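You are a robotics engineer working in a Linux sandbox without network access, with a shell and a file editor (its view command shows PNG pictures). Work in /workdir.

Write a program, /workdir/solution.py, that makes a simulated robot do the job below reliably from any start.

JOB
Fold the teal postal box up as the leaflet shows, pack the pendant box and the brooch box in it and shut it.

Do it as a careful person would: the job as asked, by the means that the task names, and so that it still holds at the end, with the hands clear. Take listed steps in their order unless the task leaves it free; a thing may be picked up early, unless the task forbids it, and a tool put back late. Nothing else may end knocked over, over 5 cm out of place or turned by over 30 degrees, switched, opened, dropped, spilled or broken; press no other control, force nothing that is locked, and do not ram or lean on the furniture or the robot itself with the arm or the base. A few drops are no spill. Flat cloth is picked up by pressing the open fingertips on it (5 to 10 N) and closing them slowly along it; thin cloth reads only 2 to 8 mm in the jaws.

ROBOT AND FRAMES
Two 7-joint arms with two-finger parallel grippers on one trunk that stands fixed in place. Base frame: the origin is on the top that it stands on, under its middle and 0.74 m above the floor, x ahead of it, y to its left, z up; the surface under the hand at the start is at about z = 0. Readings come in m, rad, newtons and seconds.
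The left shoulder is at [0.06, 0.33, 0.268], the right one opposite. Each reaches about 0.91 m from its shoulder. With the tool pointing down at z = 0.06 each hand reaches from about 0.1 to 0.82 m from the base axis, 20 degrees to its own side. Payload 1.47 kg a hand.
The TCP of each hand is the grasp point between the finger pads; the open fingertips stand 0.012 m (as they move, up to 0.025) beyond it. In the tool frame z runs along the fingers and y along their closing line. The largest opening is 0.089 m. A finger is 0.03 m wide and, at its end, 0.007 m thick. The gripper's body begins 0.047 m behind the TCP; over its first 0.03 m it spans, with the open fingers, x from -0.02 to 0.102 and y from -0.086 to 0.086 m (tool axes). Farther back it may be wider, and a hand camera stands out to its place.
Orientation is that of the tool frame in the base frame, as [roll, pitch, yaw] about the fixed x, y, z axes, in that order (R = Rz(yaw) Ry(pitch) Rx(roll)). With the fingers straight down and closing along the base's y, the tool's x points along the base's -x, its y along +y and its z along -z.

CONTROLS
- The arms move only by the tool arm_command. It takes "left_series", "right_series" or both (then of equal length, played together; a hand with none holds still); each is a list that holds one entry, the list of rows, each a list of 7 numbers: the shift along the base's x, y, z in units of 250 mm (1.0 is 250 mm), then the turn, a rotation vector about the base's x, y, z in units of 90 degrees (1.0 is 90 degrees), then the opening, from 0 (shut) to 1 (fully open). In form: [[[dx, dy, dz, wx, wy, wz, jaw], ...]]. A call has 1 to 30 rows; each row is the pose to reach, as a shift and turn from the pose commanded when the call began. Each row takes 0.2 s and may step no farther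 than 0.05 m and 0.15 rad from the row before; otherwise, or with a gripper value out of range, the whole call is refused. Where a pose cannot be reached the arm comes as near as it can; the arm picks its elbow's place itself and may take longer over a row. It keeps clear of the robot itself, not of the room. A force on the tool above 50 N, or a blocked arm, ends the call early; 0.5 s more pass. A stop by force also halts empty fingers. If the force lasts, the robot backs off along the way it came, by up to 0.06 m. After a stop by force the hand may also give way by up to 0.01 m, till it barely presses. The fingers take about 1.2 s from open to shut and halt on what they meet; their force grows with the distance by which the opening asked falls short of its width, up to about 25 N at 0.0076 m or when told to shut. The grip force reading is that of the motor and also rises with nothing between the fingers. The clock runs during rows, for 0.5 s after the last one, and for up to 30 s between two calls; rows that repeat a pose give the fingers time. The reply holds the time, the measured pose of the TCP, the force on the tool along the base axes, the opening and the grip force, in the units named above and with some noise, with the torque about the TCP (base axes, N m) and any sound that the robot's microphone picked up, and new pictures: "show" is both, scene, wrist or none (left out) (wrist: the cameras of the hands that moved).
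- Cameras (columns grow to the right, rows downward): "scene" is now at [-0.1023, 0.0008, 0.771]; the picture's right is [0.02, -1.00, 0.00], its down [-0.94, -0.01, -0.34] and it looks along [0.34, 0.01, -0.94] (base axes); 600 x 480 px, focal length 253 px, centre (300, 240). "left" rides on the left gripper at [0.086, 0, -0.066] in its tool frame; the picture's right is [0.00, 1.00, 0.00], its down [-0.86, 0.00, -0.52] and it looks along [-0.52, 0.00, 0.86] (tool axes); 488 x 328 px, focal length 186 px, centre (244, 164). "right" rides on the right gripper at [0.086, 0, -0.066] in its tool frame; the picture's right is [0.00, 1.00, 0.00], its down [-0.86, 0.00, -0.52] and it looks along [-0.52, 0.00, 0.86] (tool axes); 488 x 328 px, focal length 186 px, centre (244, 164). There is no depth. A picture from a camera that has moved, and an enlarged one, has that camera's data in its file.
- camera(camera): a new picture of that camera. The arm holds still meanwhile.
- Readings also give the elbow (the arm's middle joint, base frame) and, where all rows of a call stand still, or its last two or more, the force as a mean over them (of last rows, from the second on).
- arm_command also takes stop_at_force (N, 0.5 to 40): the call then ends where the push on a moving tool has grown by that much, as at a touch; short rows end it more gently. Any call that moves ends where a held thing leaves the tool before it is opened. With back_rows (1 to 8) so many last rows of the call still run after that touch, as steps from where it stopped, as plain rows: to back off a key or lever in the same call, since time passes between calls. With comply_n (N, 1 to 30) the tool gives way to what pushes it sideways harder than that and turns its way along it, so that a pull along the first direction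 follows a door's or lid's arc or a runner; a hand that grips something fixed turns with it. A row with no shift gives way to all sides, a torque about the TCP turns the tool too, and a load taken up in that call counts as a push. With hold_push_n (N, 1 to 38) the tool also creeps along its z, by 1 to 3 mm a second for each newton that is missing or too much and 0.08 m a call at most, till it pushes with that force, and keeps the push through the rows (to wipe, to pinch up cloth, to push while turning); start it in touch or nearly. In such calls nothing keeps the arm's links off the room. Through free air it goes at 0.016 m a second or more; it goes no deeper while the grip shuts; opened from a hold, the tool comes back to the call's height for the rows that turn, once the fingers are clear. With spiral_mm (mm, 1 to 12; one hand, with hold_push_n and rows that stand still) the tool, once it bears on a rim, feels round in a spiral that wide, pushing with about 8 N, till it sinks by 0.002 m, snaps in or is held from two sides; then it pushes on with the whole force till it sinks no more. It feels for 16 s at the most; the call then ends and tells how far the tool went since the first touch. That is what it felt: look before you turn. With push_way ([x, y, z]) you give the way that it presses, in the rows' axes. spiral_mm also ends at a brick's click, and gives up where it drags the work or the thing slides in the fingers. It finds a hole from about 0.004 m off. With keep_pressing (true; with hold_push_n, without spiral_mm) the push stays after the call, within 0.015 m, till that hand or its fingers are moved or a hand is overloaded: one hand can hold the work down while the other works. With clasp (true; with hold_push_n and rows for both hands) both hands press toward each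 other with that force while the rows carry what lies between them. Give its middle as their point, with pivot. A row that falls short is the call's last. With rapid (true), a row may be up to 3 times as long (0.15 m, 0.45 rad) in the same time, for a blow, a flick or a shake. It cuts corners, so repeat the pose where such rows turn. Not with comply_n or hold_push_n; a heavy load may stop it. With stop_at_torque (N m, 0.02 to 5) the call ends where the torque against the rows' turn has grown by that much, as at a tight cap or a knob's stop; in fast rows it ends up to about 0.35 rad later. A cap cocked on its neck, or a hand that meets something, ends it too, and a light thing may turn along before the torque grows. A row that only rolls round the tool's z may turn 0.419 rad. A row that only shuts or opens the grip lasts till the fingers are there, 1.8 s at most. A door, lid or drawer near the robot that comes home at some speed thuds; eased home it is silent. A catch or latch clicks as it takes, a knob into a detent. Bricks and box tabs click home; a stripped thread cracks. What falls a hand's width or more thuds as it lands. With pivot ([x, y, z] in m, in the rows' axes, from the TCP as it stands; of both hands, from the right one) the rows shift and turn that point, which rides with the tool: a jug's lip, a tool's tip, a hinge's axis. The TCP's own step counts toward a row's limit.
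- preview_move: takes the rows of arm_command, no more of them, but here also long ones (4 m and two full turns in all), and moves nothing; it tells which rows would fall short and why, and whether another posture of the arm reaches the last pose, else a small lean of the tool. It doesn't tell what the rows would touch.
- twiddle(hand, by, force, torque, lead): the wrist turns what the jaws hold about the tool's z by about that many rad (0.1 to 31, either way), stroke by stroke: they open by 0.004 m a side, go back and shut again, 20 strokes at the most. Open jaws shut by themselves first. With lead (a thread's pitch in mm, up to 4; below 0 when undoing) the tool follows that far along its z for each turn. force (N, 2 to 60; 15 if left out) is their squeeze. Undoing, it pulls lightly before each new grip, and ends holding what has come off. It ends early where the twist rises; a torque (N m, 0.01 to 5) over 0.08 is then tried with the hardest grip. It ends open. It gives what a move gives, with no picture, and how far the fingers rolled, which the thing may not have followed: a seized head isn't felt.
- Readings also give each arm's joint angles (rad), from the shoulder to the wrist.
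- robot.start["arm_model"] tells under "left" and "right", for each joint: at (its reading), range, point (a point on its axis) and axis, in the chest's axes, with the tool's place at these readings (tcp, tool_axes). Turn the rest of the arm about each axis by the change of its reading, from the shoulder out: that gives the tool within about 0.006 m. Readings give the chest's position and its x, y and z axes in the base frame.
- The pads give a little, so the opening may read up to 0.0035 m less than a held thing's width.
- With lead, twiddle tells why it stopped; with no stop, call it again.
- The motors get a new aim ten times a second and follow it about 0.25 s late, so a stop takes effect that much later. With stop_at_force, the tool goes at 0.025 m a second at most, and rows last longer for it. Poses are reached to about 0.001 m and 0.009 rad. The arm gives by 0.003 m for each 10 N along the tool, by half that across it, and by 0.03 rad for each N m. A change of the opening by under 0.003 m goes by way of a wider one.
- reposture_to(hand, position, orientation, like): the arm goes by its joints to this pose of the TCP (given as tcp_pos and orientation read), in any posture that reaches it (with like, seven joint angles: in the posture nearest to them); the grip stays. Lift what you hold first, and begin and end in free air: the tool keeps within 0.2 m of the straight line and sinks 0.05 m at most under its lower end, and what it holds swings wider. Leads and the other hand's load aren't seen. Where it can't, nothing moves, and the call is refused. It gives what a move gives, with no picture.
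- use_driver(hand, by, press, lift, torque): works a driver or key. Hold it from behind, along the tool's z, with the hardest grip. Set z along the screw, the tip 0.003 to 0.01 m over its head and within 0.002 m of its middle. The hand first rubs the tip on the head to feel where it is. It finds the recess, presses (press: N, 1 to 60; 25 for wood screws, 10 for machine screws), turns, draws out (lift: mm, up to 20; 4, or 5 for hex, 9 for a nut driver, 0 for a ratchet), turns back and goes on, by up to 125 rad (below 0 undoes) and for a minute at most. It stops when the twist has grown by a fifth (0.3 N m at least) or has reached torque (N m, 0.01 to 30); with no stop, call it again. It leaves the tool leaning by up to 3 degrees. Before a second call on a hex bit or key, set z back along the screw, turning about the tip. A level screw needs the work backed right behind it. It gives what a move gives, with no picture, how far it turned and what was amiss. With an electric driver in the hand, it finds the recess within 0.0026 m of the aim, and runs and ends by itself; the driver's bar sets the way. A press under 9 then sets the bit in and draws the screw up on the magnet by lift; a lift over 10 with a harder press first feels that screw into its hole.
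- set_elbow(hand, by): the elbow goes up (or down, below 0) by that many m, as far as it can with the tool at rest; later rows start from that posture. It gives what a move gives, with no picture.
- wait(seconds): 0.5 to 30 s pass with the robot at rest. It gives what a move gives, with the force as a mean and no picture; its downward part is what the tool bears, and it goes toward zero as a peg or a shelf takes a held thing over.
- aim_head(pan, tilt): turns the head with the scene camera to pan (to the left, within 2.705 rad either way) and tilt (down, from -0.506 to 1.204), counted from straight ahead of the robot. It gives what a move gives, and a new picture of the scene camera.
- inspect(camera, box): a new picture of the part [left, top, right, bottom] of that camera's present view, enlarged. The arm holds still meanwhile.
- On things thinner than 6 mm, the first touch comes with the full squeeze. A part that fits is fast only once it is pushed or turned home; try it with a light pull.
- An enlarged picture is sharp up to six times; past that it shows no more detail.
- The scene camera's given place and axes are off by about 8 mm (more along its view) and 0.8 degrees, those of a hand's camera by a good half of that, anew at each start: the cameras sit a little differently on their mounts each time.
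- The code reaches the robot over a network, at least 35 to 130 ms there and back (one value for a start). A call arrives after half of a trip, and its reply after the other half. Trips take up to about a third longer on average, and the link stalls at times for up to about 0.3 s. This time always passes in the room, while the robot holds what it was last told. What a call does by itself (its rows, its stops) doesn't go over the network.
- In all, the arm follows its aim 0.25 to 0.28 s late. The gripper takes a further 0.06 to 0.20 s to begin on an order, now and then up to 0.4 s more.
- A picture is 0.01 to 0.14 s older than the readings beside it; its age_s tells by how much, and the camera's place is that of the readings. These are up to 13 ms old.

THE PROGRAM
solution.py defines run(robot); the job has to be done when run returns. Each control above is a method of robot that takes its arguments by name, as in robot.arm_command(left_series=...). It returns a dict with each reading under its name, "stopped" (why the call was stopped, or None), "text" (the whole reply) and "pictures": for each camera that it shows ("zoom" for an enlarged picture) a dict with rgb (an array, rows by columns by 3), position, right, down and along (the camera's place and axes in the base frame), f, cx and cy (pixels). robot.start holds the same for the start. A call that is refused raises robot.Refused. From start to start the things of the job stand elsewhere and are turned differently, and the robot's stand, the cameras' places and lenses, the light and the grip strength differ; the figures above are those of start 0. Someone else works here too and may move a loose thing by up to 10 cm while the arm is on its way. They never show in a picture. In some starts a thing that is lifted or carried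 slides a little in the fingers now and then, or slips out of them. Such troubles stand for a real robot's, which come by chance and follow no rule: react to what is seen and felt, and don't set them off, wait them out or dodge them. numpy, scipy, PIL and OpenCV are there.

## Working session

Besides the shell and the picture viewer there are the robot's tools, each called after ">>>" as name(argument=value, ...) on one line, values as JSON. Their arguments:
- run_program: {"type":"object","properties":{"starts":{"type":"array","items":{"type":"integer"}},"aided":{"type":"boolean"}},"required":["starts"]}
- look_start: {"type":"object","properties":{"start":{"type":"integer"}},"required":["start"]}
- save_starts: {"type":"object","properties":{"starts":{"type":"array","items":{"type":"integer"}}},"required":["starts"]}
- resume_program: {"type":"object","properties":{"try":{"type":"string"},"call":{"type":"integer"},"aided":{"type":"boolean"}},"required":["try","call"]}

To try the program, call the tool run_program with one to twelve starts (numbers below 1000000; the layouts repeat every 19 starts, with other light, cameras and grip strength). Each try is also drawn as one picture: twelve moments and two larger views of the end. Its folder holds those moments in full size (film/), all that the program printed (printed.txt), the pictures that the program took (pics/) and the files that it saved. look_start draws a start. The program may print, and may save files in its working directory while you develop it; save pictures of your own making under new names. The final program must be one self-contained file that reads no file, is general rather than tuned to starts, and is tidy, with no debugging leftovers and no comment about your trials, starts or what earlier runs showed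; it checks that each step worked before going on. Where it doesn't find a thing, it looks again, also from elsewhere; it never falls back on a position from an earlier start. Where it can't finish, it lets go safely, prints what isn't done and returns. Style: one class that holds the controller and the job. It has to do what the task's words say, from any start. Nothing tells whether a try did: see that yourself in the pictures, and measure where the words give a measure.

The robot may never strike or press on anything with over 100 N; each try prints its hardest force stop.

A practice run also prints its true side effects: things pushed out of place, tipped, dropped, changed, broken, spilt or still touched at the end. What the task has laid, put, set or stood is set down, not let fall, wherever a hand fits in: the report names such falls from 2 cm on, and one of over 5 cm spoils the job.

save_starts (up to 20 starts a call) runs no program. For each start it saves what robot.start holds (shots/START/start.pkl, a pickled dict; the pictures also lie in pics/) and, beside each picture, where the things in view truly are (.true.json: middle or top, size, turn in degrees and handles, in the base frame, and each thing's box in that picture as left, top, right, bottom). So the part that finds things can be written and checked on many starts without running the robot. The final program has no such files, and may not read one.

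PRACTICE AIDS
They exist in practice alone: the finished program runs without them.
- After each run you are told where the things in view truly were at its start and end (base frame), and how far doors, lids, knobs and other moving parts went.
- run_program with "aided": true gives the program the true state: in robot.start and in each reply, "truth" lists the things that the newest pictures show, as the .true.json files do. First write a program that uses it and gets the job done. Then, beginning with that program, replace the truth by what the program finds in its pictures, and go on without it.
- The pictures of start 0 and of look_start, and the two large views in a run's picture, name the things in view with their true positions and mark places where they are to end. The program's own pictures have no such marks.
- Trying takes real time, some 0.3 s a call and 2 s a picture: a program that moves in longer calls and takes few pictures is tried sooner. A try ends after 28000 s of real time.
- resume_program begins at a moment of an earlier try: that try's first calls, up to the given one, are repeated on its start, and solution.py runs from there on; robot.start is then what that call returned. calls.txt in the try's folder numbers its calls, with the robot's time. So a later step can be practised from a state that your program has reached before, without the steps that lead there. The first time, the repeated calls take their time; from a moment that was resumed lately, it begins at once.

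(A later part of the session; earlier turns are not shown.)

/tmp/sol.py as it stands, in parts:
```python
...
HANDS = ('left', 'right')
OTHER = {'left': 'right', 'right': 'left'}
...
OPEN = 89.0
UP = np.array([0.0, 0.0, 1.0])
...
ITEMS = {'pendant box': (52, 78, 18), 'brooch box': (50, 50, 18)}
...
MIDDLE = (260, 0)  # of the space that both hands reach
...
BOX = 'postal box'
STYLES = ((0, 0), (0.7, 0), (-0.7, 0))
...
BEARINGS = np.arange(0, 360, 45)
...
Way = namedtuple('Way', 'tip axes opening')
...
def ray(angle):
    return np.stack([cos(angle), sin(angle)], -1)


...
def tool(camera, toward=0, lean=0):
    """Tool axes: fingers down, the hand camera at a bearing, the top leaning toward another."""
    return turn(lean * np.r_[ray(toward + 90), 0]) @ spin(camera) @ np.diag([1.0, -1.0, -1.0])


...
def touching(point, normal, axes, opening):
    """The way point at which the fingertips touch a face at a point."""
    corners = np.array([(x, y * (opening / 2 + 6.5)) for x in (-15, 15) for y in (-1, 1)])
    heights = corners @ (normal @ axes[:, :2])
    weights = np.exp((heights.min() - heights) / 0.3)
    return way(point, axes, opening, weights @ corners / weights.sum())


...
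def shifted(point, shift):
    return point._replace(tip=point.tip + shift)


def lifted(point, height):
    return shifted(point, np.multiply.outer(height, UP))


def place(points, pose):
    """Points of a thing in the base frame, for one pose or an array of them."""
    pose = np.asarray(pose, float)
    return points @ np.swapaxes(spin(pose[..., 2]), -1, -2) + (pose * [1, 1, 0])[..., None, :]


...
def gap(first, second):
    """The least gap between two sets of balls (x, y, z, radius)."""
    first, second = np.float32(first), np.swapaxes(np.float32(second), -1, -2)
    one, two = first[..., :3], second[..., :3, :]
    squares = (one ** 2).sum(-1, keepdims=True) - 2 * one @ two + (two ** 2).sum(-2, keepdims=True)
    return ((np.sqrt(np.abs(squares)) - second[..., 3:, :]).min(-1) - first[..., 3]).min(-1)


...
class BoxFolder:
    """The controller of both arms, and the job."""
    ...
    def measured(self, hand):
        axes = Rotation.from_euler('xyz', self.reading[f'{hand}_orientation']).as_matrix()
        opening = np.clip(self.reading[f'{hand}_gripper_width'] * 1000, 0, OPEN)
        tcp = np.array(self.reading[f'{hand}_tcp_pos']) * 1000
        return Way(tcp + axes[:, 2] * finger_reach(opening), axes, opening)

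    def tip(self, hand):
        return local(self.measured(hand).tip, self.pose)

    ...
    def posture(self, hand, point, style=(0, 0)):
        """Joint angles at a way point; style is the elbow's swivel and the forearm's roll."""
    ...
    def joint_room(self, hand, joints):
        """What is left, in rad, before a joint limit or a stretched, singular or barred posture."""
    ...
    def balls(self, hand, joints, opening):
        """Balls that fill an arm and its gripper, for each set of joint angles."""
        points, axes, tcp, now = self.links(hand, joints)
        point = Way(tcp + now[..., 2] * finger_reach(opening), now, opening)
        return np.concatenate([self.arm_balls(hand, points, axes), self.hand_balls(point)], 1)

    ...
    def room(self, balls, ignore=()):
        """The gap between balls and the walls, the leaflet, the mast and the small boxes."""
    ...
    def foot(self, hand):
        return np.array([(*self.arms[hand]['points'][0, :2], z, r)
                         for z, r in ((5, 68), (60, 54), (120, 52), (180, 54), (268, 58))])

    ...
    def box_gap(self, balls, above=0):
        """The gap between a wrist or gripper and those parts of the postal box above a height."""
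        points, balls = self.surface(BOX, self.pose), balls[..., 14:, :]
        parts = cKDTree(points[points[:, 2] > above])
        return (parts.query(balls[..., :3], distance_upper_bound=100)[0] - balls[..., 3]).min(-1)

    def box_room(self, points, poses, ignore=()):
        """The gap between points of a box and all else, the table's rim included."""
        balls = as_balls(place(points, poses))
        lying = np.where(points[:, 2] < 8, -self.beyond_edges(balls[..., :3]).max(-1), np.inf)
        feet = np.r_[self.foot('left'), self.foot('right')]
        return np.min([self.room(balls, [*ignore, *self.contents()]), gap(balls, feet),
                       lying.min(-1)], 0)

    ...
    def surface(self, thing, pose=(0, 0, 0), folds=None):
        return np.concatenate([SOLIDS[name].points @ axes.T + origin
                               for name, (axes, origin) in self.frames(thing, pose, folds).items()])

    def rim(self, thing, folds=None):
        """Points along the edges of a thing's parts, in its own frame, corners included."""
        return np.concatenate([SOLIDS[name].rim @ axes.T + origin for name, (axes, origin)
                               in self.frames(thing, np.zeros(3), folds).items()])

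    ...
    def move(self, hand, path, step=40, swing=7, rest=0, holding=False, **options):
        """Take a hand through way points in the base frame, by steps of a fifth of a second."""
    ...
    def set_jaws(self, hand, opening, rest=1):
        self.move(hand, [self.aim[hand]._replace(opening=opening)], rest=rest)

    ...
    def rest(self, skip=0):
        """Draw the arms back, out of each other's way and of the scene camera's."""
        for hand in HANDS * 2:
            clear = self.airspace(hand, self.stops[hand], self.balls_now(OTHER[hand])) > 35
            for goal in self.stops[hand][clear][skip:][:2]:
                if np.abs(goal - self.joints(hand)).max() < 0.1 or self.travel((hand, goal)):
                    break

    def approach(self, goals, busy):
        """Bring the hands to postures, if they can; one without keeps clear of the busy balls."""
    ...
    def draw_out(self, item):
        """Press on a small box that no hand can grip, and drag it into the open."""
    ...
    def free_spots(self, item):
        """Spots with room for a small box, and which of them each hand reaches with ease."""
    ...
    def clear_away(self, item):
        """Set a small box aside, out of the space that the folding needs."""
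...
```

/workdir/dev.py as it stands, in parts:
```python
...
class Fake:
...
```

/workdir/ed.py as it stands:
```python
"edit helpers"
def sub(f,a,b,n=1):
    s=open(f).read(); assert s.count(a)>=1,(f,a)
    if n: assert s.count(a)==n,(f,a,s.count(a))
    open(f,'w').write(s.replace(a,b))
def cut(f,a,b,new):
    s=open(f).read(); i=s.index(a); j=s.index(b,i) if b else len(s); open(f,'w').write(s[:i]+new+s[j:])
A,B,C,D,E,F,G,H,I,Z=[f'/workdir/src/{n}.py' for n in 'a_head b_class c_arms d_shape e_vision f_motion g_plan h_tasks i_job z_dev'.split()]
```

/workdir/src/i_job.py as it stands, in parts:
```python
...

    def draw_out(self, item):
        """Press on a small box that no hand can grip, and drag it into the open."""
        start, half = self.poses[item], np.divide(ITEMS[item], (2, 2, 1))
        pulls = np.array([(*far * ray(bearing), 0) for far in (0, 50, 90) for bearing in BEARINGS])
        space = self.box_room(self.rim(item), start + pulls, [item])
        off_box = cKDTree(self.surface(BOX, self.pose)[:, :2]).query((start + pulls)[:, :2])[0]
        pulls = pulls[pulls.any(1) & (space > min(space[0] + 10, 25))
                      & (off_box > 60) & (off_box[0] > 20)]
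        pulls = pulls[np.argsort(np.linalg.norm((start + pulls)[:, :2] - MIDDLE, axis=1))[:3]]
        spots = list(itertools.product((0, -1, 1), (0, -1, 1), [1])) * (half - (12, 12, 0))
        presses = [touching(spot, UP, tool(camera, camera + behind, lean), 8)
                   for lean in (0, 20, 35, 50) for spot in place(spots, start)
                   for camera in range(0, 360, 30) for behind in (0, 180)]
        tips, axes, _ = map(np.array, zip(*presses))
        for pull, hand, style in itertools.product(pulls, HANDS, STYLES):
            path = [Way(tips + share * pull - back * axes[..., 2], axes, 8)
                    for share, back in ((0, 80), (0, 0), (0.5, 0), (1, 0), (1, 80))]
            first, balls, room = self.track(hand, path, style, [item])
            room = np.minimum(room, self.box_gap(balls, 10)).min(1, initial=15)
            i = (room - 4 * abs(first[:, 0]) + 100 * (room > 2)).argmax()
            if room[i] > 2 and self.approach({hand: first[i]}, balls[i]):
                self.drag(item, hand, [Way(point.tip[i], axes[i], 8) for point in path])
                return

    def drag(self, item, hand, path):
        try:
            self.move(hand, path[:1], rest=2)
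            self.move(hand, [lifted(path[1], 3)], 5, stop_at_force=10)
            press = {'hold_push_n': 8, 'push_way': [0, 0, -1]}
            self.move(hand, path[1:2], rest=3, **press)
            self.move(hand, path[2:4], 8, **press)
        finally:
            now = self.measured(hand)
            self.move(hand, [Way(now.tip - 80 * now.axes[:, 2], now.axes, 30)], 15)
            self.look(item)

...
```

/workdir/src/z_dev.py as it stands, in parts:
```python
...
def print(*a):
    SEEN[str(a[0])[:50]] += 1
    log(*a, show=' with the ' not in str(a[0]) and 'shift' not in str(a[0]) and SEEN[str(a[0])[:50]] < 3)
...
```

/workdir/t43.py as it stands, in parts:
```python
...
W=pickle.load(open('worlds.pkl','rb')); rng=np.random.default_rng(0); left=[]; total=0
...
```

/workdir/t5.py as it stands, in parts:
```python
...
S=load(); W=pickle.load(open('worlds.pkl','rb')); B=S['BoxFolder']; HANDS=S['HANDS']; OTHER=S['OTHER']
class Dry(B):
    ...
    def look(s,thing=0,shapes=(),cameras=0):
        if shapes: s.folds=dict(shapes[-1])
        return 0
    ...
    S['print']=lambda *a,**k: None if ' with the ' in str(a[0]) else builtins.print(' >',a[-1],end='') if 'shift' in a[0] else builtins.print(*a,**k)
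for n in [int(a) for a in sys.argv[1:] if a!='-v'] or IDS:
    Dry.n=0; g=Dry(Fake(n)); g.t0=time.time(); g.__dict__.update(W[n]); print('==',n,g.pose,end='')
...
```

View /workdir/runs/097_start570002/film.png

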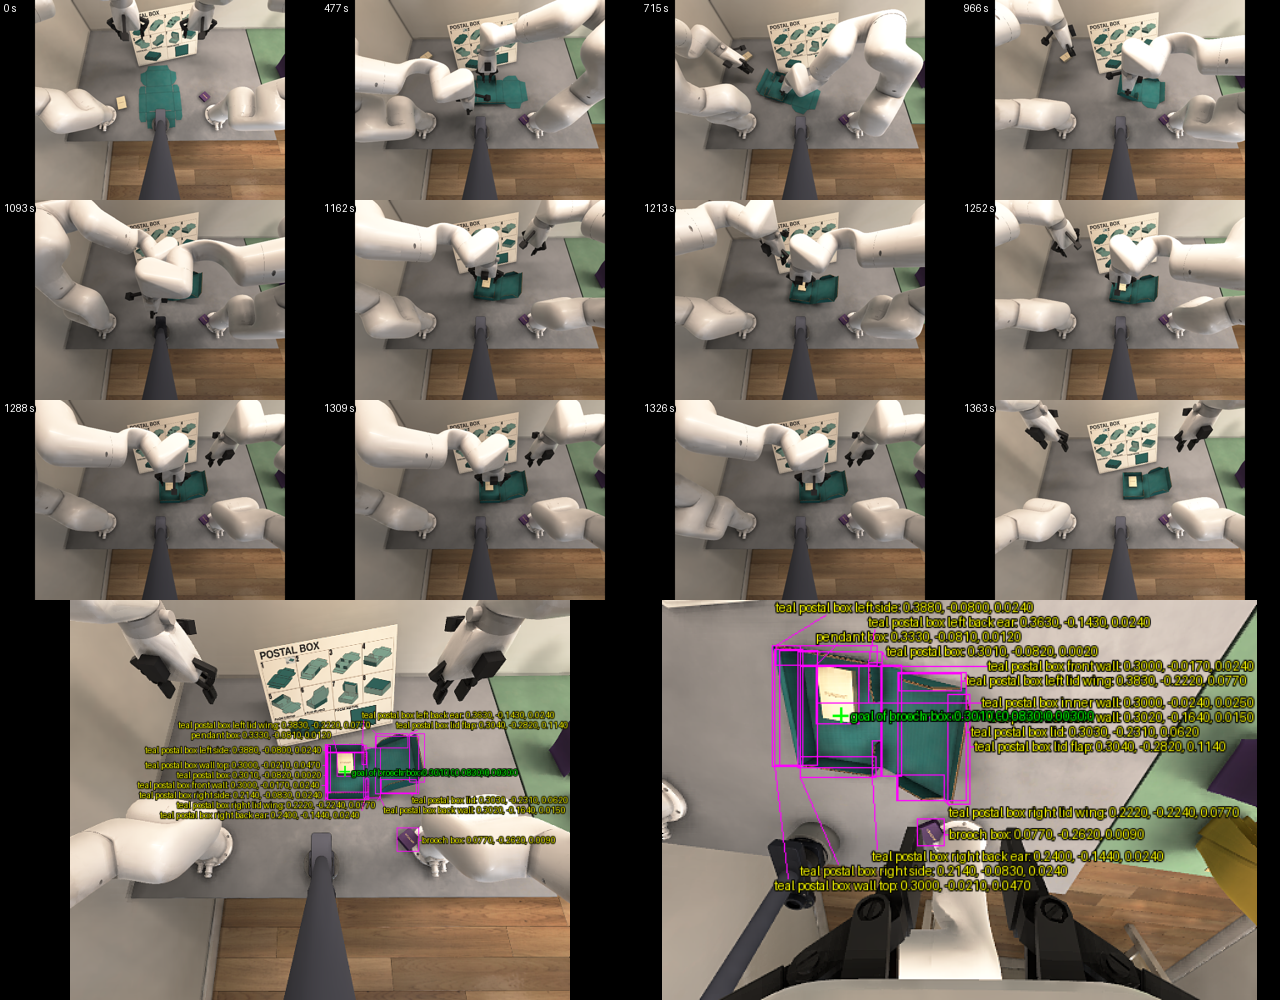

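```bash
cd /workdir; head -30 runs/097_start570002/log.txt; echo; head -30 runs/097_start514/log.txt; echo; grep -n -B6 -A4 "passed its limit a " runs/097_start97/log.txt runs/097_start109/log.txt | cut -c1-220
```

```text
   [1] calib1 q0.86 144,-0,273 err 3.2 -2.0 0.1
   [1] postal  q0.86 144,-0,-87 err 3.2 -2.0 0.1
   [1] pendant q0.74 137,239,103 err -2.0 -1.1 -2.1
   [1] brooch  q0.99 175,-283,39 err 0.1 -6.1 0.3
   LEAFLET 2 [547. -33. -76.] est err [4.8 2. ] 0.7
   [36] calib3 q0.88 146,4,-87 err -0.8 0.2 -0.2
   [37] pendant q0.72 141,242,104 err 2.4 2.4 -1.1
   [43] pendant q1.00 139,240,105 err 0.3 0.3 -0.2
   [54] pendant q1.00 548,398,45 err -0.7 0.1 0.4
   [55] brooch  q0.96 177,-279,39 err 2.1 -2.4 0.3
   [59] brooch  q1.00 175,-278,39 err 0.1 -1.1 -0.0
   [66] brooch  q0.48 77,-264,36 err 0.5 -1.7 -0.8
   [72] brooch  q0.89 77,-264,-51 err 0.2 -1.8 2.2
  setback: the fingers closed to 0 mm, not to 50 mm
   [73] brooch  q1.00 78,-265,-52 err 0.8 -2.6 0.7
  setback: no hand can take the brooch box where it is to go
   [74] brooch  q0.98 78,-265,-53 err 0.8 -2.6 0.1
  setback: no hand can take the brooch box where it is to go
   [75] brooch  q1.00 78,-265,-53 err 0.8 -2.7 0.4
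  setback: no hand can take the brooch box where it is to go
   [76] pendant q0.79 551,405,46 err 1.8 6.7 1.1
   shift from [146.   4. -87.] to [121.  29. -77.]
   [82] postal  q0.84 146,4,-87 err -0.8 -0.2 -0.1
   STOP 86 stopped in row 3 (right hand): the held thing left the tool; the comma [0.7, -0.5, 0.2] [-1.0, 0.2, 0.1]
   [92] postal  q0.85 114,35,-79 err -1.4 0.3 -0.2
fold the right side with the right hand
   [101] postal  q0.81 114,35,-79 err -1.3 0.5 -0.2
   [113] postal  q0.77 115,35,-79 err -1.0 0.8 -0.2
      peek rs=139 rbe=-10 rfe=-12
   [133] postal  q0.87 115,36,-80 err -1.2 0.1 -0.5 rs=85(83)

   [1] calib1 q0.96 218,34,86 err -0.2 4.3 0.1
   [1] postal  q0.96 218,34,86 err -0.2 4.3 0.1
   [1] pendant q0.81 40,-185,-55 err -5.7 -2.4 0.2
   [1] brooch  q1.00 257,251,33 err -2.5 2.2 -0.6
   [41] calib3 q0.89 222,34,86 err -0.6 0.1 -0.0
   [42] pendant q0.91 44,-185,-55 err -1.7 -2.3 0.1
   LEAFLET 55 [-192.   30.   95.] est err [-3.9  5.8] 0.3
   [58] pendant q0.97 46,-184,-56 err 0.1 -0.7 -0.8
   [70] pendant q1.00 351,300,45 err 0.2 -1.2 0.4
   [76] pendant q1.00 351,299,45 err -0.2 -1.9 -0.3
   [87] pendant q1.00 349,501,45 err 0.1 -0.9 -0.0
   [88] brooch  q1.00 262,250,33 err 2.1 1.4 -0.5
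   [93] brooch  q1.00 259,250,33 err -0.6 1.2 -0.7
   [104] brooch  q1.00 151,550,-45 err 1.7 0.7 0.0
fold the left side with the right hand
   [112] postal  q0.80 222,34,86 err 0.1 0.1 0.0
   [123] postal  q0.82 222,34,86 err 0.4 -0.2 0.1
      peek ls=137
   [142] postal  q0.80 222,35,86 err 0.5 -0.5 0.0 ls=81
fold the right side with the left hand
   [148] postal  q0.83 221,34,86 err -0.7 0.2 -0.2
   [160] postal  q0.83 221,34,86 err -0.4 0.1 -0.1 ls=88(82)
   STOP 170 stopped in row 5 (left hand): the held thing left the tool; the comman [2.2, 2.2, 1.5] [-0.6, -2.5, 6.5]
      peek rs=137
   [183] postal  q0.86 220,30,85 err -1.8 0.5 -0.0 rs=83(81)
fold the left front ear with the right hand
   [188] postal  q0.72 221,32,85 err -0.2 0.2 0.2
   [196] postal  q0.70 221,31,85 err -1.0 -0.3 0.2
   [204] postal  q0.74 221,31,85 err -0.8 -0.3 0.2 ls=78 lfe=89(85)
fold the right front ear with the left hand

runs/097_start97/log.txt-79-   shift from [ 292. -165.   41.] to [ 267. -215.   21.]
runs/097_start97/log.txt-80-   [504] postal  q0.78 292,-164,41 tilt33 err -0.6 0.8 -0.0 reared
runs/097_start97/log.txt-81-   [513] postal  q0.80 266,-215,21 tilt33 err -1.2 0.1 0.2 reared
runs/097_start97/log.txt-82-fold the flap with the left hand
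runs/097_start97/log.txt-83-   [518] postal  q0.86 266,-215,21 tilt33 err -0.5 0.1 0.2 reared
runs/097_start97/log.txt-84-   [530] postal  q0.80 266,-215,21 tilt33 err -1.2 0.3 -0.0 rw=95 reared
runs/097_start97/log.txt:85:   STOP 533 stopped in row 4 (left hand): the force on the tool passed its limit a [-0.1, -0.4, -0.6] [1.1, -2.5, 6.0]
runs/097_start97/log.txt-86-   [539] postal  q0.84 266,-215,21 tilt33 err -0.6 -0.1 0.1 reared
runs/097_start97/log.txt-87-  setback: the left hand was stopped: stopped in row 4 (left hand): the force on the tool passed its limit at 50 N (the readings are from after the stop); the commanded pose is now the measure
runs/097_start97/log.txt-88-fold the flap with the left hand
runs/097_start97/log.txt-89-   [544] postal  q0.83 266,-215,21 tilt33 err -0.7 -0.1 0.2 reared
--
runs/097_start109/log.txt-63-   [398] postal  q0.85 410,241,147 err 0.2 0.9 0.1
runs/097_start109/log.txt-64-      peek bw=82
runs/097_start109/log.txt-65-   [414] postal  q0.78 411,243,147 err 0.1 0.6 0.3 bw=32
runs/097_start109/log.txt-66-fold the right wing with the left hand
runs/097_start109/log.txt-67-   [425] postal  q0.76 412,242,147 err -0.7 0.4 0.0
runs/097_start109/log.txt-68-   [437] postal  q0.83 412,242,147 tilt33 err -0.2 -0.9 0.1 reared
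runs/097_start109/log.txt:69:   STOP 440 stopped in row 3 (left hand): the force on the tool passed its limit a [0.3, 0.1, 0.0] [-1.2, -0.5, 2.1]
runs/097_start109/log.txt-70-   [446] postal  q0.82 411,242,147 tilt32 err -0.7 -0.0 0.0 reared
runs/097_start109/log.txt-71-  setback: the left hand was stopped: stopped in row 3 (left hand): the force on the tool passed its limit at 50 N (the readings are from after the stop); the commanded pose is now the measur
runs/097_start109/log.txt-72-fold the right wing with the left hand
runs/097_start109/log.txt-73-   [451] postal  q0.83 412,242,147 tilt32 err -0.9 -0.1 0.1 reared
```

```bash
cd /workdir && cat mkexp.py exp_guard.py exp_guard2.py; ls runs/097_start570002/pics | sed -n 15,40p
```

```text
"mkexp.py RUN COUNT EXPFILE: solution.py = src + state at COUNT + experiment(g)"
from dev import *; import base64,zlib
run,count,exp=sys.argv[1],int(sys.argv[2]),sys.argv[3]
keep=[k for k,*_ in states(run) if k['count']<=count][-1]; keep.pop('truth'); keep.pop('reading'); print('state of call',keep['count'])
src=''.join(open(f).read() for f in sorted(glob.glob('/workdir/src/*.py')))
open('/workdir/solution.py','w').write(src+f'''
import base64,zlib
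def angles(g,cams=('scene',)):
    T={{t['name'].replace('teal postal box','').strip().replace('lid ','') or BOX:t for c in cams for t in g.robot.camera(camera=c).get('truth') or []}}
    return T
def run(robot):
    class R:
        start=dict(robot.start,**pickle.loads({pickle.dumps({k:Fake(int(run.split('start')[1])%19).start[k] for k in ('arm_model','chest position')})!r}))
        def __getattr__(s,k): return getattr(robot,k)
    g=BoxFolder(R()); keep=pickle.loads(zlib.decompress({zlib.compress(pickle.dumps(keep))!r}))
    g.__dict__.update(keep); g.aim={{h:Way(*w) for h,w in keep['aim'].items()}}
    experiment(g)
'''+open(exp).read())


def run(robot):
    import pickle
    g = BoxFolder(robot); g.dev = lambda *a: None
    rng = np.random.default_rng(1); data = []
    g.rest()
    home = {h: g.joints(h)[0] for h in HANDS}
    def go(h, q):
        _, _, (tcp,), (axes,) = g.links(h, q[None])
        try:
            r = g.call('reposture_to', hand=h, position=(tcp / 1000).tolist(), orientation=Rotation.from_matrix(axes).as_euler('xyz').tolist(), like=q.tolist())
            g.aim[h] = g.measured(h); return True
        except Setback: return False
    for k in range(36):
        try:
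            if k == 18:
                for h in HANDS: g.set_jaws(h, 25)
            L = Way(np.array([380, 30, 170.]), tool(rng.choice([0, 90, -90, 45, -45]), 90, rng.choice([0, 0, 24])), g.aim['left'].opening)
            ql, ok = g.posture('left', L)
            g.travel(('right', home['right'])); g.travel(('left', ql[0]))
            ax = tool(rng.choice([0, 90, -90, 45, -45]), 270, rng.choice([0, 0, 24]))
            d = np.r_[ray(rng.choice([-90, -60, -120])), 0]; dz = rng.choice([0, 0, 40, -40])
            far = np.arange(330, 20, -4.)
            Q, ok = g.posture('right', Way(L.tip + far[:, None] * d + dz * UP, np.repeat(ax[None], len(far), 0), g.aim['right'].opening))
            o = g.balls_now('left'); B = g.balls('right', Q, g.aim['right'].opening)
            G = gap(B[:, 4:], o[4:])
            i = np.flatnonzero(G < 60)[0]
            g.travel(('right', Q[i]))
            while G[i] > -8 and go('right', Q[i + 1]): i += 1
            D = np.linalg.norm(B[i + 1][:, None, :3] - o[None, :, :3], axis=-1) - B[i + 1][:, None, 3] - o[None, :, 3]
            print(k, 'refused at', G[i + 1].round(), np.unravel_index(D.argmin(), D.shape), flush=True)
            data.append((ql[0], Q[i], Q[i + 1], g.aim['left'].opening, G[i] > -8))
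            go('right', Q[max(i - 12, 0)])
        except Exception as e: print(k, 'err', e)
    pickle.dump(data, open('guard.pkl', 'wb'))


def run(robot):
    import pickle
    g = BoxFolder(robot); g.dev = lambda *a: None
    rng = np.random.default_rng(1); data = []; shown = 0
    g.rest()
    for k in range(150):
        h = 'right'; own = k % 3 == 2
        base = g.arms[h if own else 'left']['points'][0] * [1, 1, 0]
        bearing = rng.uniform(-10, 110) if own else rng.uniform(-100, -20)
        d = np.r_[ray(bearing), 0]
        cam = rng.uniform(0, 360); lean = rng.choice([0, 0, 25, 42]); toward = cam if cos(cam - bearing) > 0 else cam + 180
        ax = tool(cam, toward, lean)
        far = np.arange(290, 50, -8.)
        P = Way(base + far[:, None] * d + 10 * UP, np.repeat(ax[None], len(far), 0), 76)
        P0 = Way(P.tip[:1] + 60 * UP, P.axes[:1], 76)
        q, ok = g.posture(h, P0)
        if not ok[0] or g.joint_room(h, q)[0] < 0.2 or g.airspace(h, q, g.balls_now('left'))[0] < 10: continue
        try:
            if not g.travel((h, q[0])): continue
            g.set_jaws(h, 76)
        except Setback as e: print(e); continue
        start = g.aim[h]
        rows = [[*((t - start.tip) / 250), 0, 0, 0, 76 / 89] for t in P.tip]
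        r = robot.preview_move(**{h + '_series': [rows]})
        if shown < 2: print(r['text'][:900]); shown += 1
        data.append((own, g.joints(h), g.joints('left'), tuple(P), r['text']))
    pickle.dump(data, open('guard.pkl', 'wb'))
024_left.json
024_left.png
029_right.json
029_right.png
034_right.json
034_right.png
038_right.json
038_right.png
045_scene.json
045_scene.png
046_scene.json
046_scene.png
053_left.json
053_left.png
067_left.json
067_left.png
068_scene.json
068_scene.png
072_right.json
072_right.png
081_right.json
081_right.png
086_scene.json
086_scene.png
087_left.json
087_left.png
```

```bash
cd /workdir && export OMP_NUM_THREADS=1 && cat > t50.py <<'E'
from t43 import *
CASES=[(2,'b',77,-262,37),(7,'p',75,-271,-75),(4,'b',42,270,54),(4,'b',45,255,73),(17,'p',51,-267,148),(5,'b',76,-266,97),(4,'b',16,266,54),(4,'b',81,273,50),(2,'p',82,277,-82),(1,'p',5,-272,-56),(4,'b',25,282,37)]
if __name__=='__main__':
  for n,it,*p in CASES:
    item={'p':'pendant box','b':'brooch box'}[it]; p=np.array(p,float); g=BoxFolder(Fake(n)); g.__dict__.update(pickle.loads(pickle.dumps(W[n]))); g.poses[item]=p
    own='left' if p[1]>0 else 'right'; ft=g.arms[own]['points'][0,:2]; half=np.divide(ITEMS[item],(2,2,1))
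    spots=place(np.array(list(itertools.product((0,-1,1),(0,-1,1),[1])))*(half-(7,7,0)),p); r=np.linalg.norm(spots[:,:2]-ft,axis=1); o=np.argsort(-r)[:2]
    K=[(lean,j,tw,cam) for lean in (20,35,45,55,65) for j in o for tw in range(0,360,20) for cam in (0,90,180,270)]
    tips,axes,_=map(np.array,zip(*[touching(spots[j],UP,tool(tw+cam,tw,lean),4) for lean,j,tw,cam in K]))
    print(n,it,p,'r',r[o])
    for hand in (own,OTHER[own]):
        best=[]
        for st in STYLES:
            q,ok=g.posture(hand,Way(tips,axes,4),st); b=g.balls(hand,q,4); f=g.foot(OTHER[hand])
            C=np.stack([g.room(b[:,4:],[item]),gap(b[:,14:],b[:,:7])-12,gap(b[:,7:],f)-8,gap(b[:,17:21],f)-36,gap(b[:,21:],f)-22,(b[:,21:,2]-b[:,21:,3]).min(1),200*(g.joint_room(hand,q)-.06)*ok-999*~ok],1)
            best+=[(C[i].min(),st[0],K[i],C[i].round(),q[i]) for i in np.argsort(-C.min(1))[:1]]
        m,st,k,c,q=max(best,key=lambda b:b[0]); print('    ',hand,int(m),st,np.array(k),c,q)
E
python t50.py
```

```text
2 b [  77. -262.   37.] r [95.4 84.8]
     right 10 0.7 [ 65   8  60 180] [ 71.  10. 277. 426. 263.  22.  24.] [ 0.4  0.4  0.7  2.6 -0.1  1.4 -2.9]
     left -14 0 [ 65   8  80 270] [  2. 184.  14. -14.  36.   7.  47.] [ 1.4  0.5  0.   2.4  2.8  0.8 -1.4]
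7 p [  75. -271.  -75.] r [94.9 81.4]
     right 11 0.7 [ 65   5  60 180] [ 92.  11. 292. 435. 278.  22.  21.] [ 0.3  0.4  0.7  2.6 -0.2  1.4 -2.9]
     left -14 0 [ 65   5  60 270] [ 50. 193.  13. -15.  36.   7. 178.] [ 1.3  0.5  0.   2.2  2.1  0.9 -1.2]
4 b [ 42. 270.  54.] r [86.5 80. ]
     left 2 0 [ 65   4 300  90] [ 44.   2. 272. 431. 258.   7. 161.] [1.2 0.3 0.  2.6 0.2 1.3 1.6]
     right -23 0 [ 65   4 300 270] [ 29. 189.   4. -24.  22.   7. 147.] [1.4 0.5 0.  2.3 2.3 0.9 1.9]
4 b [ 45. 255.  73.] r [97.7 94.9]
     left 10 0 [ 55   4 300  90] [ 54.  11. 279. 422. 265.  17. 147.] [1.2 0.1 0.  2.7 0.2 1.2 1.6]
     right -12 0 [ 65   4 300 270] [ 32. 184.  15. -13.  35.   7. 152.] [1.3 0.5 0.  2.3 2.2 0.9 1.9]
17 p [  51. -267.  148.] r [100.5  90.5]
     right 13 0 [55  7 60 90] [ 36.  14. 275. 419. 261.  17. 147.] [ 1.2  0.1  0.   2.7  0.2  1.2 -1.5]
     left -9 0 [ 65   7  60 270] [ 32. 182.  18. -10.  37.   7. 149.] [ 1.4  0.5  0.   2.3  2.2  0.9 -1.3]
5 b [  76. -266.   97.] r [89.8 83. ]
     right 6 0 [65  7 60 90] [ 57.   6. 288. 434. 274.   7. 169.] [ 1.1  0.3  0.   2.6  0.   1.4 -1.6]
     left -19 0 [ 65   7  60 270] [ 45. 193.   9. -19.  30.   7. 172.] [ 1.3  0.5  0.   2.2  2.1  0.9 -1.2]
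4 b [ 16. 266.  54.] r [97.9 97.1]
     left 11 0 [ 55   4 220 270] [ 12.  11. 335. 439. 356.  17. 140.] [ 2.3  0.1  0.   2.7 -0.1  1.2 -1.6]
     right -12 -0.7 [ 65   5 240  90] [ -7. 270.  15. -13.  37.   7.  85.] [ 2.6  0.7 -0.7  2.1 -1.9  0.5 -1.8]
4 b [ 81. 273.  50.] r [85.8 77.1]
     left 2 0 [ 65   4 280 270] [  7.   2. 235. 431. 221.   7. 168.] [ 1.4  0.3  0.   2.6 -0.   1.4 -1.6]
     right -23 0 [ 65   4 280 270] [  7. 190.   5. -23.  27.   7.  48.] [1.4 0.5 0.  2.3 2.8 0.8 1.7]
2 p [ 82. 277. -82.] r [87.8 76.6]
     left 4 0 [ 65   8 300 270] [ 84.   4. 314. 453. 300.   7. 168.] [ 1.   0.3  0.   2.6 -0.   1.4 -1.6]
     right -21 0 [ 65   8 300 270] [ 63. 204.   7. -21.  28.   7. 173.] [1.2 0.6 0.  2.1 2.1 0.9 2. ]
1 p [   5. -272.  -56.] r [107.8  99.6]
     right 19 0.7 [ 45   4 220 270] [ 24.  19. 520. 492. 506.  26.  51.] [ 2.7 -0.2  0.7  3.  -0.2  1.1  1.3]
     left -5 0.7 [ 55   4 100  90] [ -4. 214.  22.  -6.  32.  17. 117.] [ 1.1  0.7  0.7  2.1 -2.4  0.7  0.8]
4 b [ 25. 282.  37.] r [82.9 77. ]
     left -2 0 [ 65   4 300 270] [ 30.  -2. 277. 443. 263.   7. 150.] [ 1.3  0.3  0.   2.7  0.2  1.3 -1.5]
     right -25 0.7 [ 65   4 240 270] [-18. 203.   2. -26.  24.   7. 147.] [ 1.2  0.7  0.7  2.2 -2.3  1.2  1. ]
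```

```bash
cd /workdir && export OMP_NUM_THREADS=1 && python - <<'E'
from ed import *
cut(I,"        spots = list(itertools.product((0, -1, 1), (0, -1, 1), [1])) * (half","        tips, axes, _ = map(np.array, zip(*presses))",'''        spots = list(itertools.product((0, -1, 1), (0, -1, 1), [1])) * (half - (9, 9, 0))
        presses = [touching(spot, UP, tool(toward + roll, toward, lean), 8)
                   for lean in (0, 25, 45, 62) for spot in place(spots, start)
                   for toward in range(0, 360, 30) for roll in range(0, 360, 90)]
''')
sub(I,"i = (room - 4 * abs(first[:, 0]) + 100 * (room > 2)).argmax()","i = (room - 4 * abs(first[:, 0]) - 8 * axes[:, 2, 2]).argmax()")
sub(I,"if room[i] > 2 and self.approach({hand: first[i]}, balls[i]):\n                self.drag","if room[i] > 0 and self.approach({hand: first[i]}, balls[i]):\n                self.drag")
E
cat > t51.py <<'E'
import sys
from t50 import CASES
sys.argv=['x','-1']
src=open('t5.py').read(); exec(src[:src.index('for n in [int(a)')])
class D(Dry):
    def drag(s,item,hand,path):
        super().drag(item,hand,path); s.poses[item]=s.poses[item]+(path[3].tip-path[1].tip); a=path[1].axes
        print('D',hand,'lean %d'%np.degrees(np.arccos(-a[2,2])),'camz %.1f'%a[2,0],path[3].tip-path[1].tip,s.worst[:2],end='')
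for n,it,*p in CASES+[(1,'p',7,-259,-49)]:
    item={'p':'pendant box','b':'brooch box'}[it]
    D.n=0; g=D(Fake(n)); g.t0=time.time(); g.__dict__.update(pickle.loads(pickle.dumps(W[n]))); g.poses[item]=np.array(p,float); g.rest(); print(n,it,p,end=' ')
    g.draw_out(item); print(' %ds'%(time.time()-g.t0),flush=True)
E
timeout 500 python t51.py
```

```text
2 b [77, -262, 37] D right lean 45 camz -0.0 [35.4 35.4  0. ] (np.float64(9.203994750976562), 'own') 0s
7 p [75, -271, -75]  5s
4 b [42, 270, 54]  1s
4 b [45, 255, 73]  7s
17 p [51, -267, 148]  7s
5 b [76, -266, 97]  7s
4 b [16, 266, 54] D left lean 45 camz 0.0 [ 63.6 -63.6   0. ] (np.float64(12.460243225097656), 'own') 0s
4 b [81, 273, 50]  1s
2 p [82, 277, -82]  1s
1 p [5, -272, -56] D right lean 45 camz -0.0 [63.6 63.6  0. ] (np.float64(4.175397734212112), 'room') 0s
4 b [25, 282, 37]  1s
1 p [7, -259, -49] D right lean 45 camz 0.0 [63.6 63.6  0. ] (np.float64(18.38551077276469), 'room') 0s
```

```bash
cd /workdir && export OMP_NUM_THREADS=1 && cat > t52.py <<'E'
src=open('t51.py').read(); exec(src[:src.index('for n,it,*p')])
class D2(D):
    def track(s,h,path,st,ig):
        f,b,r=super().track(h,path,st,ig); r2=np.minimum(r,s.box_gap(b,10)); i=np.lexsort((r[:,1],np.isfinite(r).sum(1)))[-1]
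        if h==own and st==(0,0): print('\n   ',path[3].tip[0]-path[1].tip[0],r[i],r2[i],'best',r.min(1).max().round(),r2.min(1).max().round(),end='')
        return f,b,r
    def approach(s,*a):
        r=super().approach(*a); print(' approach',r,end=''); return r
for n,it,*p in CASES[1:6]+CASES[7:9]:
    item={'p':'pendant box','b':'brooch box'}[it]; own='left' if p[1]>0 else 'right'
    D.n=0; g=D2(Fake(n)); g.t0=time.time(); g.__dict__.update(pickle.loads(pickle.dumps(W[n]))); g.poses[item]=np.array(p,float); g.rest(); print(n,it,p,end=' ')
    g.draw_out(item); print(' %ds'%(time.time()-g.t0),flush=True)
E
timeout 500 python t52.py
```

```text
7 p [75, -271, -75] 
    [90.  0.  0.] [62.5  6.5 24.9 24.9 62.5] [62.5  6.5 24.9 24.9 62.5] best 7.0 7.0 approach False approach False approach False
    [50.  0.  0.] [62.5  6.5 19.5 24.9 62.5] [62.5  6.5 19.5 24.9 62.5] best 7.0 7.0 approach False approach False approach False
    [-90.   0.   0.] [62.5  6.5 -2.3 -inf -inf] [62.5  6.5 -2.3 -inf -inf] best -inf -inf 5s
4 b [42, 270, 54] 
    [ 63.6 -63.6   0. ] [ 2.4 -2.  -inf -inf -inf] [ 2.4 -2.  -inf -inf -inf] best -inf -inf
    [ 35.4 -35.4   0. ] [ 2.4 -2.  -inf -inf -inf] [ 2.4 -2.  -inf -inf -inf] best -inf -inf
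    [90.  0.  0.] [ 2.4 -2.  -inf -inf -inf] [ 2.4 -2.  -inf -inf -inf] best -inf -inf 2s
4 b [45, 255, 73] 
    [ 63.6 -63.6   0. ] [27.9  9.4 24.9 24.9 62.5] [27.9  9.4 24.9 24.9 62.5] best 9.0 9.0 approach False approach False approach False
    [ 35.4 -35.4   0. ] [27.9  9.4 24.9 24.9 46.7] [27.9  9.4 24.9 24.9 46.7] best 9.0 9.0 approach False approach False approach False
    [90.  0.  0.] [27.9  9.4 17.8 24.9 62.5] [27.9  9.4 17.8 24.9 62.5] best 9.0 9.0 approach False approach False approach False 7s
17 p [51, -267, 148] 
    [63.6 63.6  0. ] [24.  11.8 24.9 24.9 62.5] [24.  11.8 24.9 24.9 62.5] best 12.0 12.0 approach False approach False approach False
    [ 0. 90.  0.] [62.5 11.  24.9 24.9 62.5] [62.5 11.  24.9 24.9 62.5] best 11.0 11.0 approach False approach False approach False
    [35.4 35.4  0. ] [24.  11.8 24.9 24.9 43.4] [24.  11.8 24.9 24.9 43.4] best 12.0 12.0 approach False approach False approach False 7s
5 b [76, -266, 97] 
    [63.6 63.6  0. ] [62.5  1.6 24.9 24.9 62.4] [62.5  1.6 24.9 24.9 62.4] best 2.0 2.0 approach False approach False approach False
    [ 0. 90.  0.] [62.5  1.6 24.9 19.5 45.4] [62.5  1.6 24.9 19.5 45.4] best 2.0 2.0 approach False approach False approach False
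    [35.4 35.4  0. ] [62.5  1.6 24.4 24.9 62.5] [62.5  1.6 24.4 24.9 62.5] best 2.0 2.0 approach False approach False approach False 7s
4 b [81, 273, 50] 
    [ 63.6 -63.6   0. ] [16.9 -2.5 -inf -inf -inf] [16.9 -2.5 -inf -inf -inf] best -inf -inf
    [ -0. -90.   0.] [16.9 -2.5 -inf -inf -inf] [16.9 -2.5 -inf -inf -inf] best -inf -inf
    [ 35.4 -35.4   0. ] [16.9 -2.5 -inf -inf -inf] [16.9 -2.5 -inf -inf -inf] best -inf -inf 2s
2 p [82, 277, -82] 
    [ 63.6 -63.6   0. ] [44.9 -0.4 -inf -inf -inf] [44.9 -0.4 -inf -inf -inf] best -inf -inf
    [ -0. -90.   0.] [44.9 -0.4 -inf -inf -inf] [44.9 -0.4 -inf -inf -inf] best -inf -inf
    [ 35.4 -35.4   0. ] [44.9 -0.4 -inf -inf -inf] [44.9 -0.4 -inf -inf -inf] best -inf -inf 2s
```

```bash
cd /workdir && export OMP_NUM_THREADS=1 && python - <<'E'
from ed import *
sub(I,"* (half - (9, 9, 0))","* (half - (8, 8, 0))")
sub(I,"tool(toward + roll, toward, lean), 8)","tool(toward + roll, toward, lean), 4)")
sub(I,'''            path = [Way(tips + share * pull - back * axes[..., 2], axes, 8)
                    for share, back in ((0, 80), (0, 0), (0.5, 0), (1, 0), (1, 80))]
''','''            path = [Way(tips + share * pull + back * (UP - axes[..., 2]), axes, 4)
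                    for share, back in ((0, 55), (0, 0), (0.5, 0), (1, 0), (1, 55))]
''')
sub(I,"[Way(point.tip[i], axes[i], 8) for point in path]","[Way(point.tip[i], axes[i], 4) for point in path]")
sub(I,'''            self.move(hand, [Way(now.tip - 80 * now.axes[:, 2], now.axes, 30)], 15)
''','''            self.move(hand, [lifted(now, 5), shifted(now, path[0].tip - path[1].tip)], 15)
            self.set_jaws(hand, OPEN)
''')
E
timeout 500 python t51.py; sed -n '/def drag/,/def free_spots/p' src/i_job.py
```

```text
2 b [77, -262, 37] D right lean 45 camz -0.0 [35.4 35.4  0. ] (np.float64(10.651252746582031), 'own') 0s
7 p [75, -271, -75] D right lean 61 camz -0.0 [90.  0.  0.] (np.float64(12.118904113769531), 'own') 0s
4 b [42, 270, 54] D left lean 62 camz 0.0 [ 63.6 -63.6   0. ] (np.float64(-4.246029825566758), 'room') 0s
4 b [45, 255, 73] D left lean 61 camz 0.0 [ 63.6 -63.6   0. ] (np.float64(15.233978271484375), 'own') 0s
17 p [51, -267, 148] D right lean 61 camz -0.0 [63.6 63.6  0. ] (np.float64(17.70061492919922), 'own') 0s
5 b [76, -266, 97] D right lean 61 camz -0.0 [63.6 63.6  0. ] (np.float64(6.8133392333984375), 'own') 0s
4 b [16, 266, 54] D left lean 45 camz 0.0 [ 63.6 -63.6   0. ] (np.float64(13.511856079101562), 'own') 0s
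4 b [81, 273, 50] D left lean 62 camz 0.0 [ 63.6 -63.6   0. ] (np.float64(5.069671630859375), 'own') 0s
2 p [82, 277, -82] D left lean 61 camz -0.0 [ 63.6 -63.6   0. ] (np.float64(3.922219748270173), 'room') 0s
1 p [5, -272, -56] D right lean 62 camz 0.0 [63.6 63.6  0. ] (np.float64(17.625656127929688), 'own') 0s
4 b [25, 282, 37]  2s
1 p [7, -259, -49] D left lean 62 camz 0.0 [63.6 63.6  0. ] (np.float64(5.3551025390625), 'own') 0s
    def drag(self, item, hand, path):
        try:
            self.move(hand, path[:1], rest=2)
            self.move(hand, [lifted(path[1], 3)], 5, stop_at_force=10)
            press = {'hold_push_n': 8, 'push_way': [0, 0, -1]}
            self.move(hand, path[1:2], rest=3, **press)
            self.move(hand, path[2:4], 8, **press)
        finally:
            now = self.measured(hand)
            self.move(hand, [lifted(now, 5), shifted(now, path[0].tip - path[1].tip)], 15)
            self.set_jaws(hand, OPEN)
            self.look(item)

    def free_spots(self, item):
```

```bash
cd /workdir && export OMP_NUM_THREADS=1 && python - <<'E'
from ed import *
cut(I,"    def draw_out(self, item):","    def free_spots(",'''    def drags(self, item):
        """Plans, each with its cost, to press on a small box and drag it into the open."""
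        start, half = self.poses[item], np.divide(ITEMS[item], (2, 2, 1))
        pulls = np.array([(*far * ray(bearing), 0) for far in (0, 50, 90) for bearing in BEARINGS])
        space = self.box_room(self.rim(item), start + pulls, [item])
        off_box = cKDTree(self.surface(BOX, self.pose)[:, :2]).query((start + pulls)[:, :2])[0]
        pulls = pulls[pulls.any(1) & (space > min(space[0] + 10, 25))
                      & (off_box > 60) & (off_box[0] > 20)]
        costs = np.linalg.norm((start + pulls)[:, :2] - MIDDLE, axis=1) / 10
        spots = list(itertools.product((0, -1, 1), (0, -1, 1), [1])) * (half - (8, 8, 0))
        presses = [touching(spot, UP, tool(toward + roll, toward, lean), 4)
                   for lean in (0, 25, 45, 62) for spot in place(spots, start)
                   for toward in range(0, 360, 30) for roll in range(0, 360, 90)]
        tips, axes, _ = map(np.array, zip(*presses))
        for k, hand, style in itertools.product(np.argsort(costs)[:4], HANDS, STYLES):
            path = [Way(tips + share * pulls[k] + back * (UP - axes[..., 2]), axes, 4)
                    for share, back in ((0, 55), (0, 25), (0, 0), (0.5, 0), (1, 0), (1, 55))]
            first, balls, room = self.track(hand, path, style, [item])
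            room = np.minimum(room, self.box_gap(balls, 10)).clip(max=20)
            cost = costs[k] + 4 * abs(first[:, 0]) + 8 * axes[:, 2, 2] - room.min(1) - room.mean(1)
            i = cost.argmin()
            if room[i].min() > 0:
                yield cost[i], hand, first[i], balls[i], [Way(point.tip[i], axes[i], 4)
                                                          for point in path]

    def draw_out(self, item):
        """Drag a small box away from whatever keeps the hands from gripping it, if one can."""
        for _, hand, posture, balls, path in sorted(self.drags(item), key=lambda plan: plan[0])[:8]:
            if self.approach({hand: posture}, balls):
                break
        else:
            return
        above, _, start, _, end, _ = path
        press = {'hold_push_n': 8, 'push_way': [0, 0, -1]}
        try:
            self.move(hand, [above], rest=2)
            self.move(hand, [lifted(start, 3)], 5, stop_at_force=10)
            self.move(hand, [start], rest=3, **press)
            self.move(hand, [end], 8, **press)
        finally:
            now = self.measured(hand)
            self.move(hand, [lifted(now, 5), shifted(now, above.tip - start.tip)], 15)
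            self.look(item)

''')
E
cat > t51.py <<'E'
import sys
from t50 import CASES
sys.argv=['x','-1']
src=open('t5.py').read(); exec(src[:src.index('for n in [int(a)')])
class D(Dry):
    def move(s,h,path,*a,**k):
        t=s.aim[h].tip; super().move(h,path,*a,**k)
        if 'push_way' in k and a:
            s.poses[item]=s.poses[item]+(path[0].tip-t)*[1,1,0]; x=path[0].axes
            print('D',h,'lean %d'%np.degrees(np.arccos(-x[2,2])),'camz %.1f'%x[2,0],path[0].tip-t,end='')
for n,it,*p in CASES+[(1,'p',7,-259,-49),(3,'b',50,34,90),(14,'b',66,-13,-84),(17,'p',5,-231,156),(10,'p',146,-301,-115)]:
    item={'p':'pendant box','b':'brooch box'}[it]
    D.n=0; g=D(Fake(n)); g.t0=time.time(); g.__dict__.update(pickle.loads(pickle.dumps(W[n]))); g.poses[item]=np.array(p,float); g.rest(); print(n,it,p,end=' ')
    for _ in range(3):
        try: g.clear_away(item); break
        except S['Setback'] as e: print('!',end='')
    print(' %ds'%(time.time()-g.t0),'%.0f %s'%(*g.worst,'')[:2],flush=True)
E
timeout 550 python t51.py
```

```text
2 b [77, -262, 37] xxD right lean 61 camz -0.0 [35.4 35.4  0. ]T 4s 13 joint
7 p [75, -271, -75] xxD right lean 61 camz -0.0 [90.  0.  0.]T 3s 14 own
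4 b [42, 270, 54] xxD left lean 62 camz 0.0 [ 63.6 -63.6   0. ]T 4s 5 own
4 b [45, 255, 73] xxD left lean 61 camz 0.0 [ 63.6 -63.6   0. ]T 4s 15 own
17 p [51, -267, 148] xxD right lean 62 camz 0.0 [63.6 63.6  0. ]T 4s 15 room
5 b [76, -266, 97] xxD right lean 61 camz -0.0 [63.6 63.6  0. ]T 5s 5 room
4 b [16, 266, 54] xxD left lean 62 camz 0.0 [ 63.6 -63.6   0. ]T 4s 11 joint
4 b [81, 273, 50] xxD left lean 62 camz 0.0 [ 63.6 -63.6   0. ]T 4s 5 own
2 p [82, 277, -82] xxD left lean 61 camz 0.0 [ 63.6 -63.6   0. ]T 5s 7 own
1 p [5, -272, -56] xxD right lean 62 camz 0.0 [63.6 63.6  0. ]x!xTT 6s 16 own
4 b [25, 282, 37] xxx!xxx!xxx! 12s 99 
1 p [7, -259, -49] xxD right lean 45 camz 0.0 [63.6 63.6  0. ]T 5s 13 own
3 b [50, 34, 90] xxD left lean 61 camz -0.0 [90.  0.  0.]T 5s 6 room
14 b [66, -13, -84] xxD left lean 61 camz -0.0 [90.  0.  0.]T 6s 16 room
17 p [5, -231, 156] xxD right lean 61 camz -0.0 [63.6 63.6  0. ]T 24s 14 room
10 p [146, -301, -115] xxD right lean 24 camz -0.0 [ 0. 90.  0.]T 5s 14 own
```

```bash
cd /workdir && export OMP_NUM_THREADS=1 && sed -n 70,78p runs/097_start570002/calls.txt | cut -c1-150; cat > exp_draw.py <<'E'

def true_pose(g,item):
    T={t['name']:t for c in ('scene',*HANDS) for t in g.robot.camera(camera=c).get('truth') or []}
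    return np.r_[np.array(T[item]['centre'])*1000,T[item]['yaw']] if item in T else None
_move=BoxFolder.move
def move(g,hand,path,*a,**k):
    _move(g,hand,path,*a,**k)
    if 'push_way' in k:
        builtins.print('press',hand,path[0].tip,'at',g.measured(hand).tip,'z',path[0].axes[:,2]*10,'x',path[0].axes[:,0]*10,g.reading[hand+'_force'],'true',true_pose(g,g.item))
BoxFolder.move=move
def experiment(g):
    g.item=min(ITEMS,key=lambda i:np.hypot(g.poses[i][0]-60,abs(g.poses[i][1])-330))
    if not isinstance(g.greys.get('scene',(0,0))[1],np.floating): g.greys={}
    for _ in range(4):
        try: g.clear_away(g.item); break
        except Setback as e: print(e)
    print(true_pose(g,g.item))
E
python mkexp.py 097_start570002 75 exp_draw.py
```

```text
70 125.9 s aim_head
71 126.1 s camera
72 126.3 s camera
73 126.8 s camera
74 129.7 s camera
75 132.7 s camera
76 137.2 s camera
77 160.2 s reposture_to
78 162.3 s reposture_to
state of call 75
```

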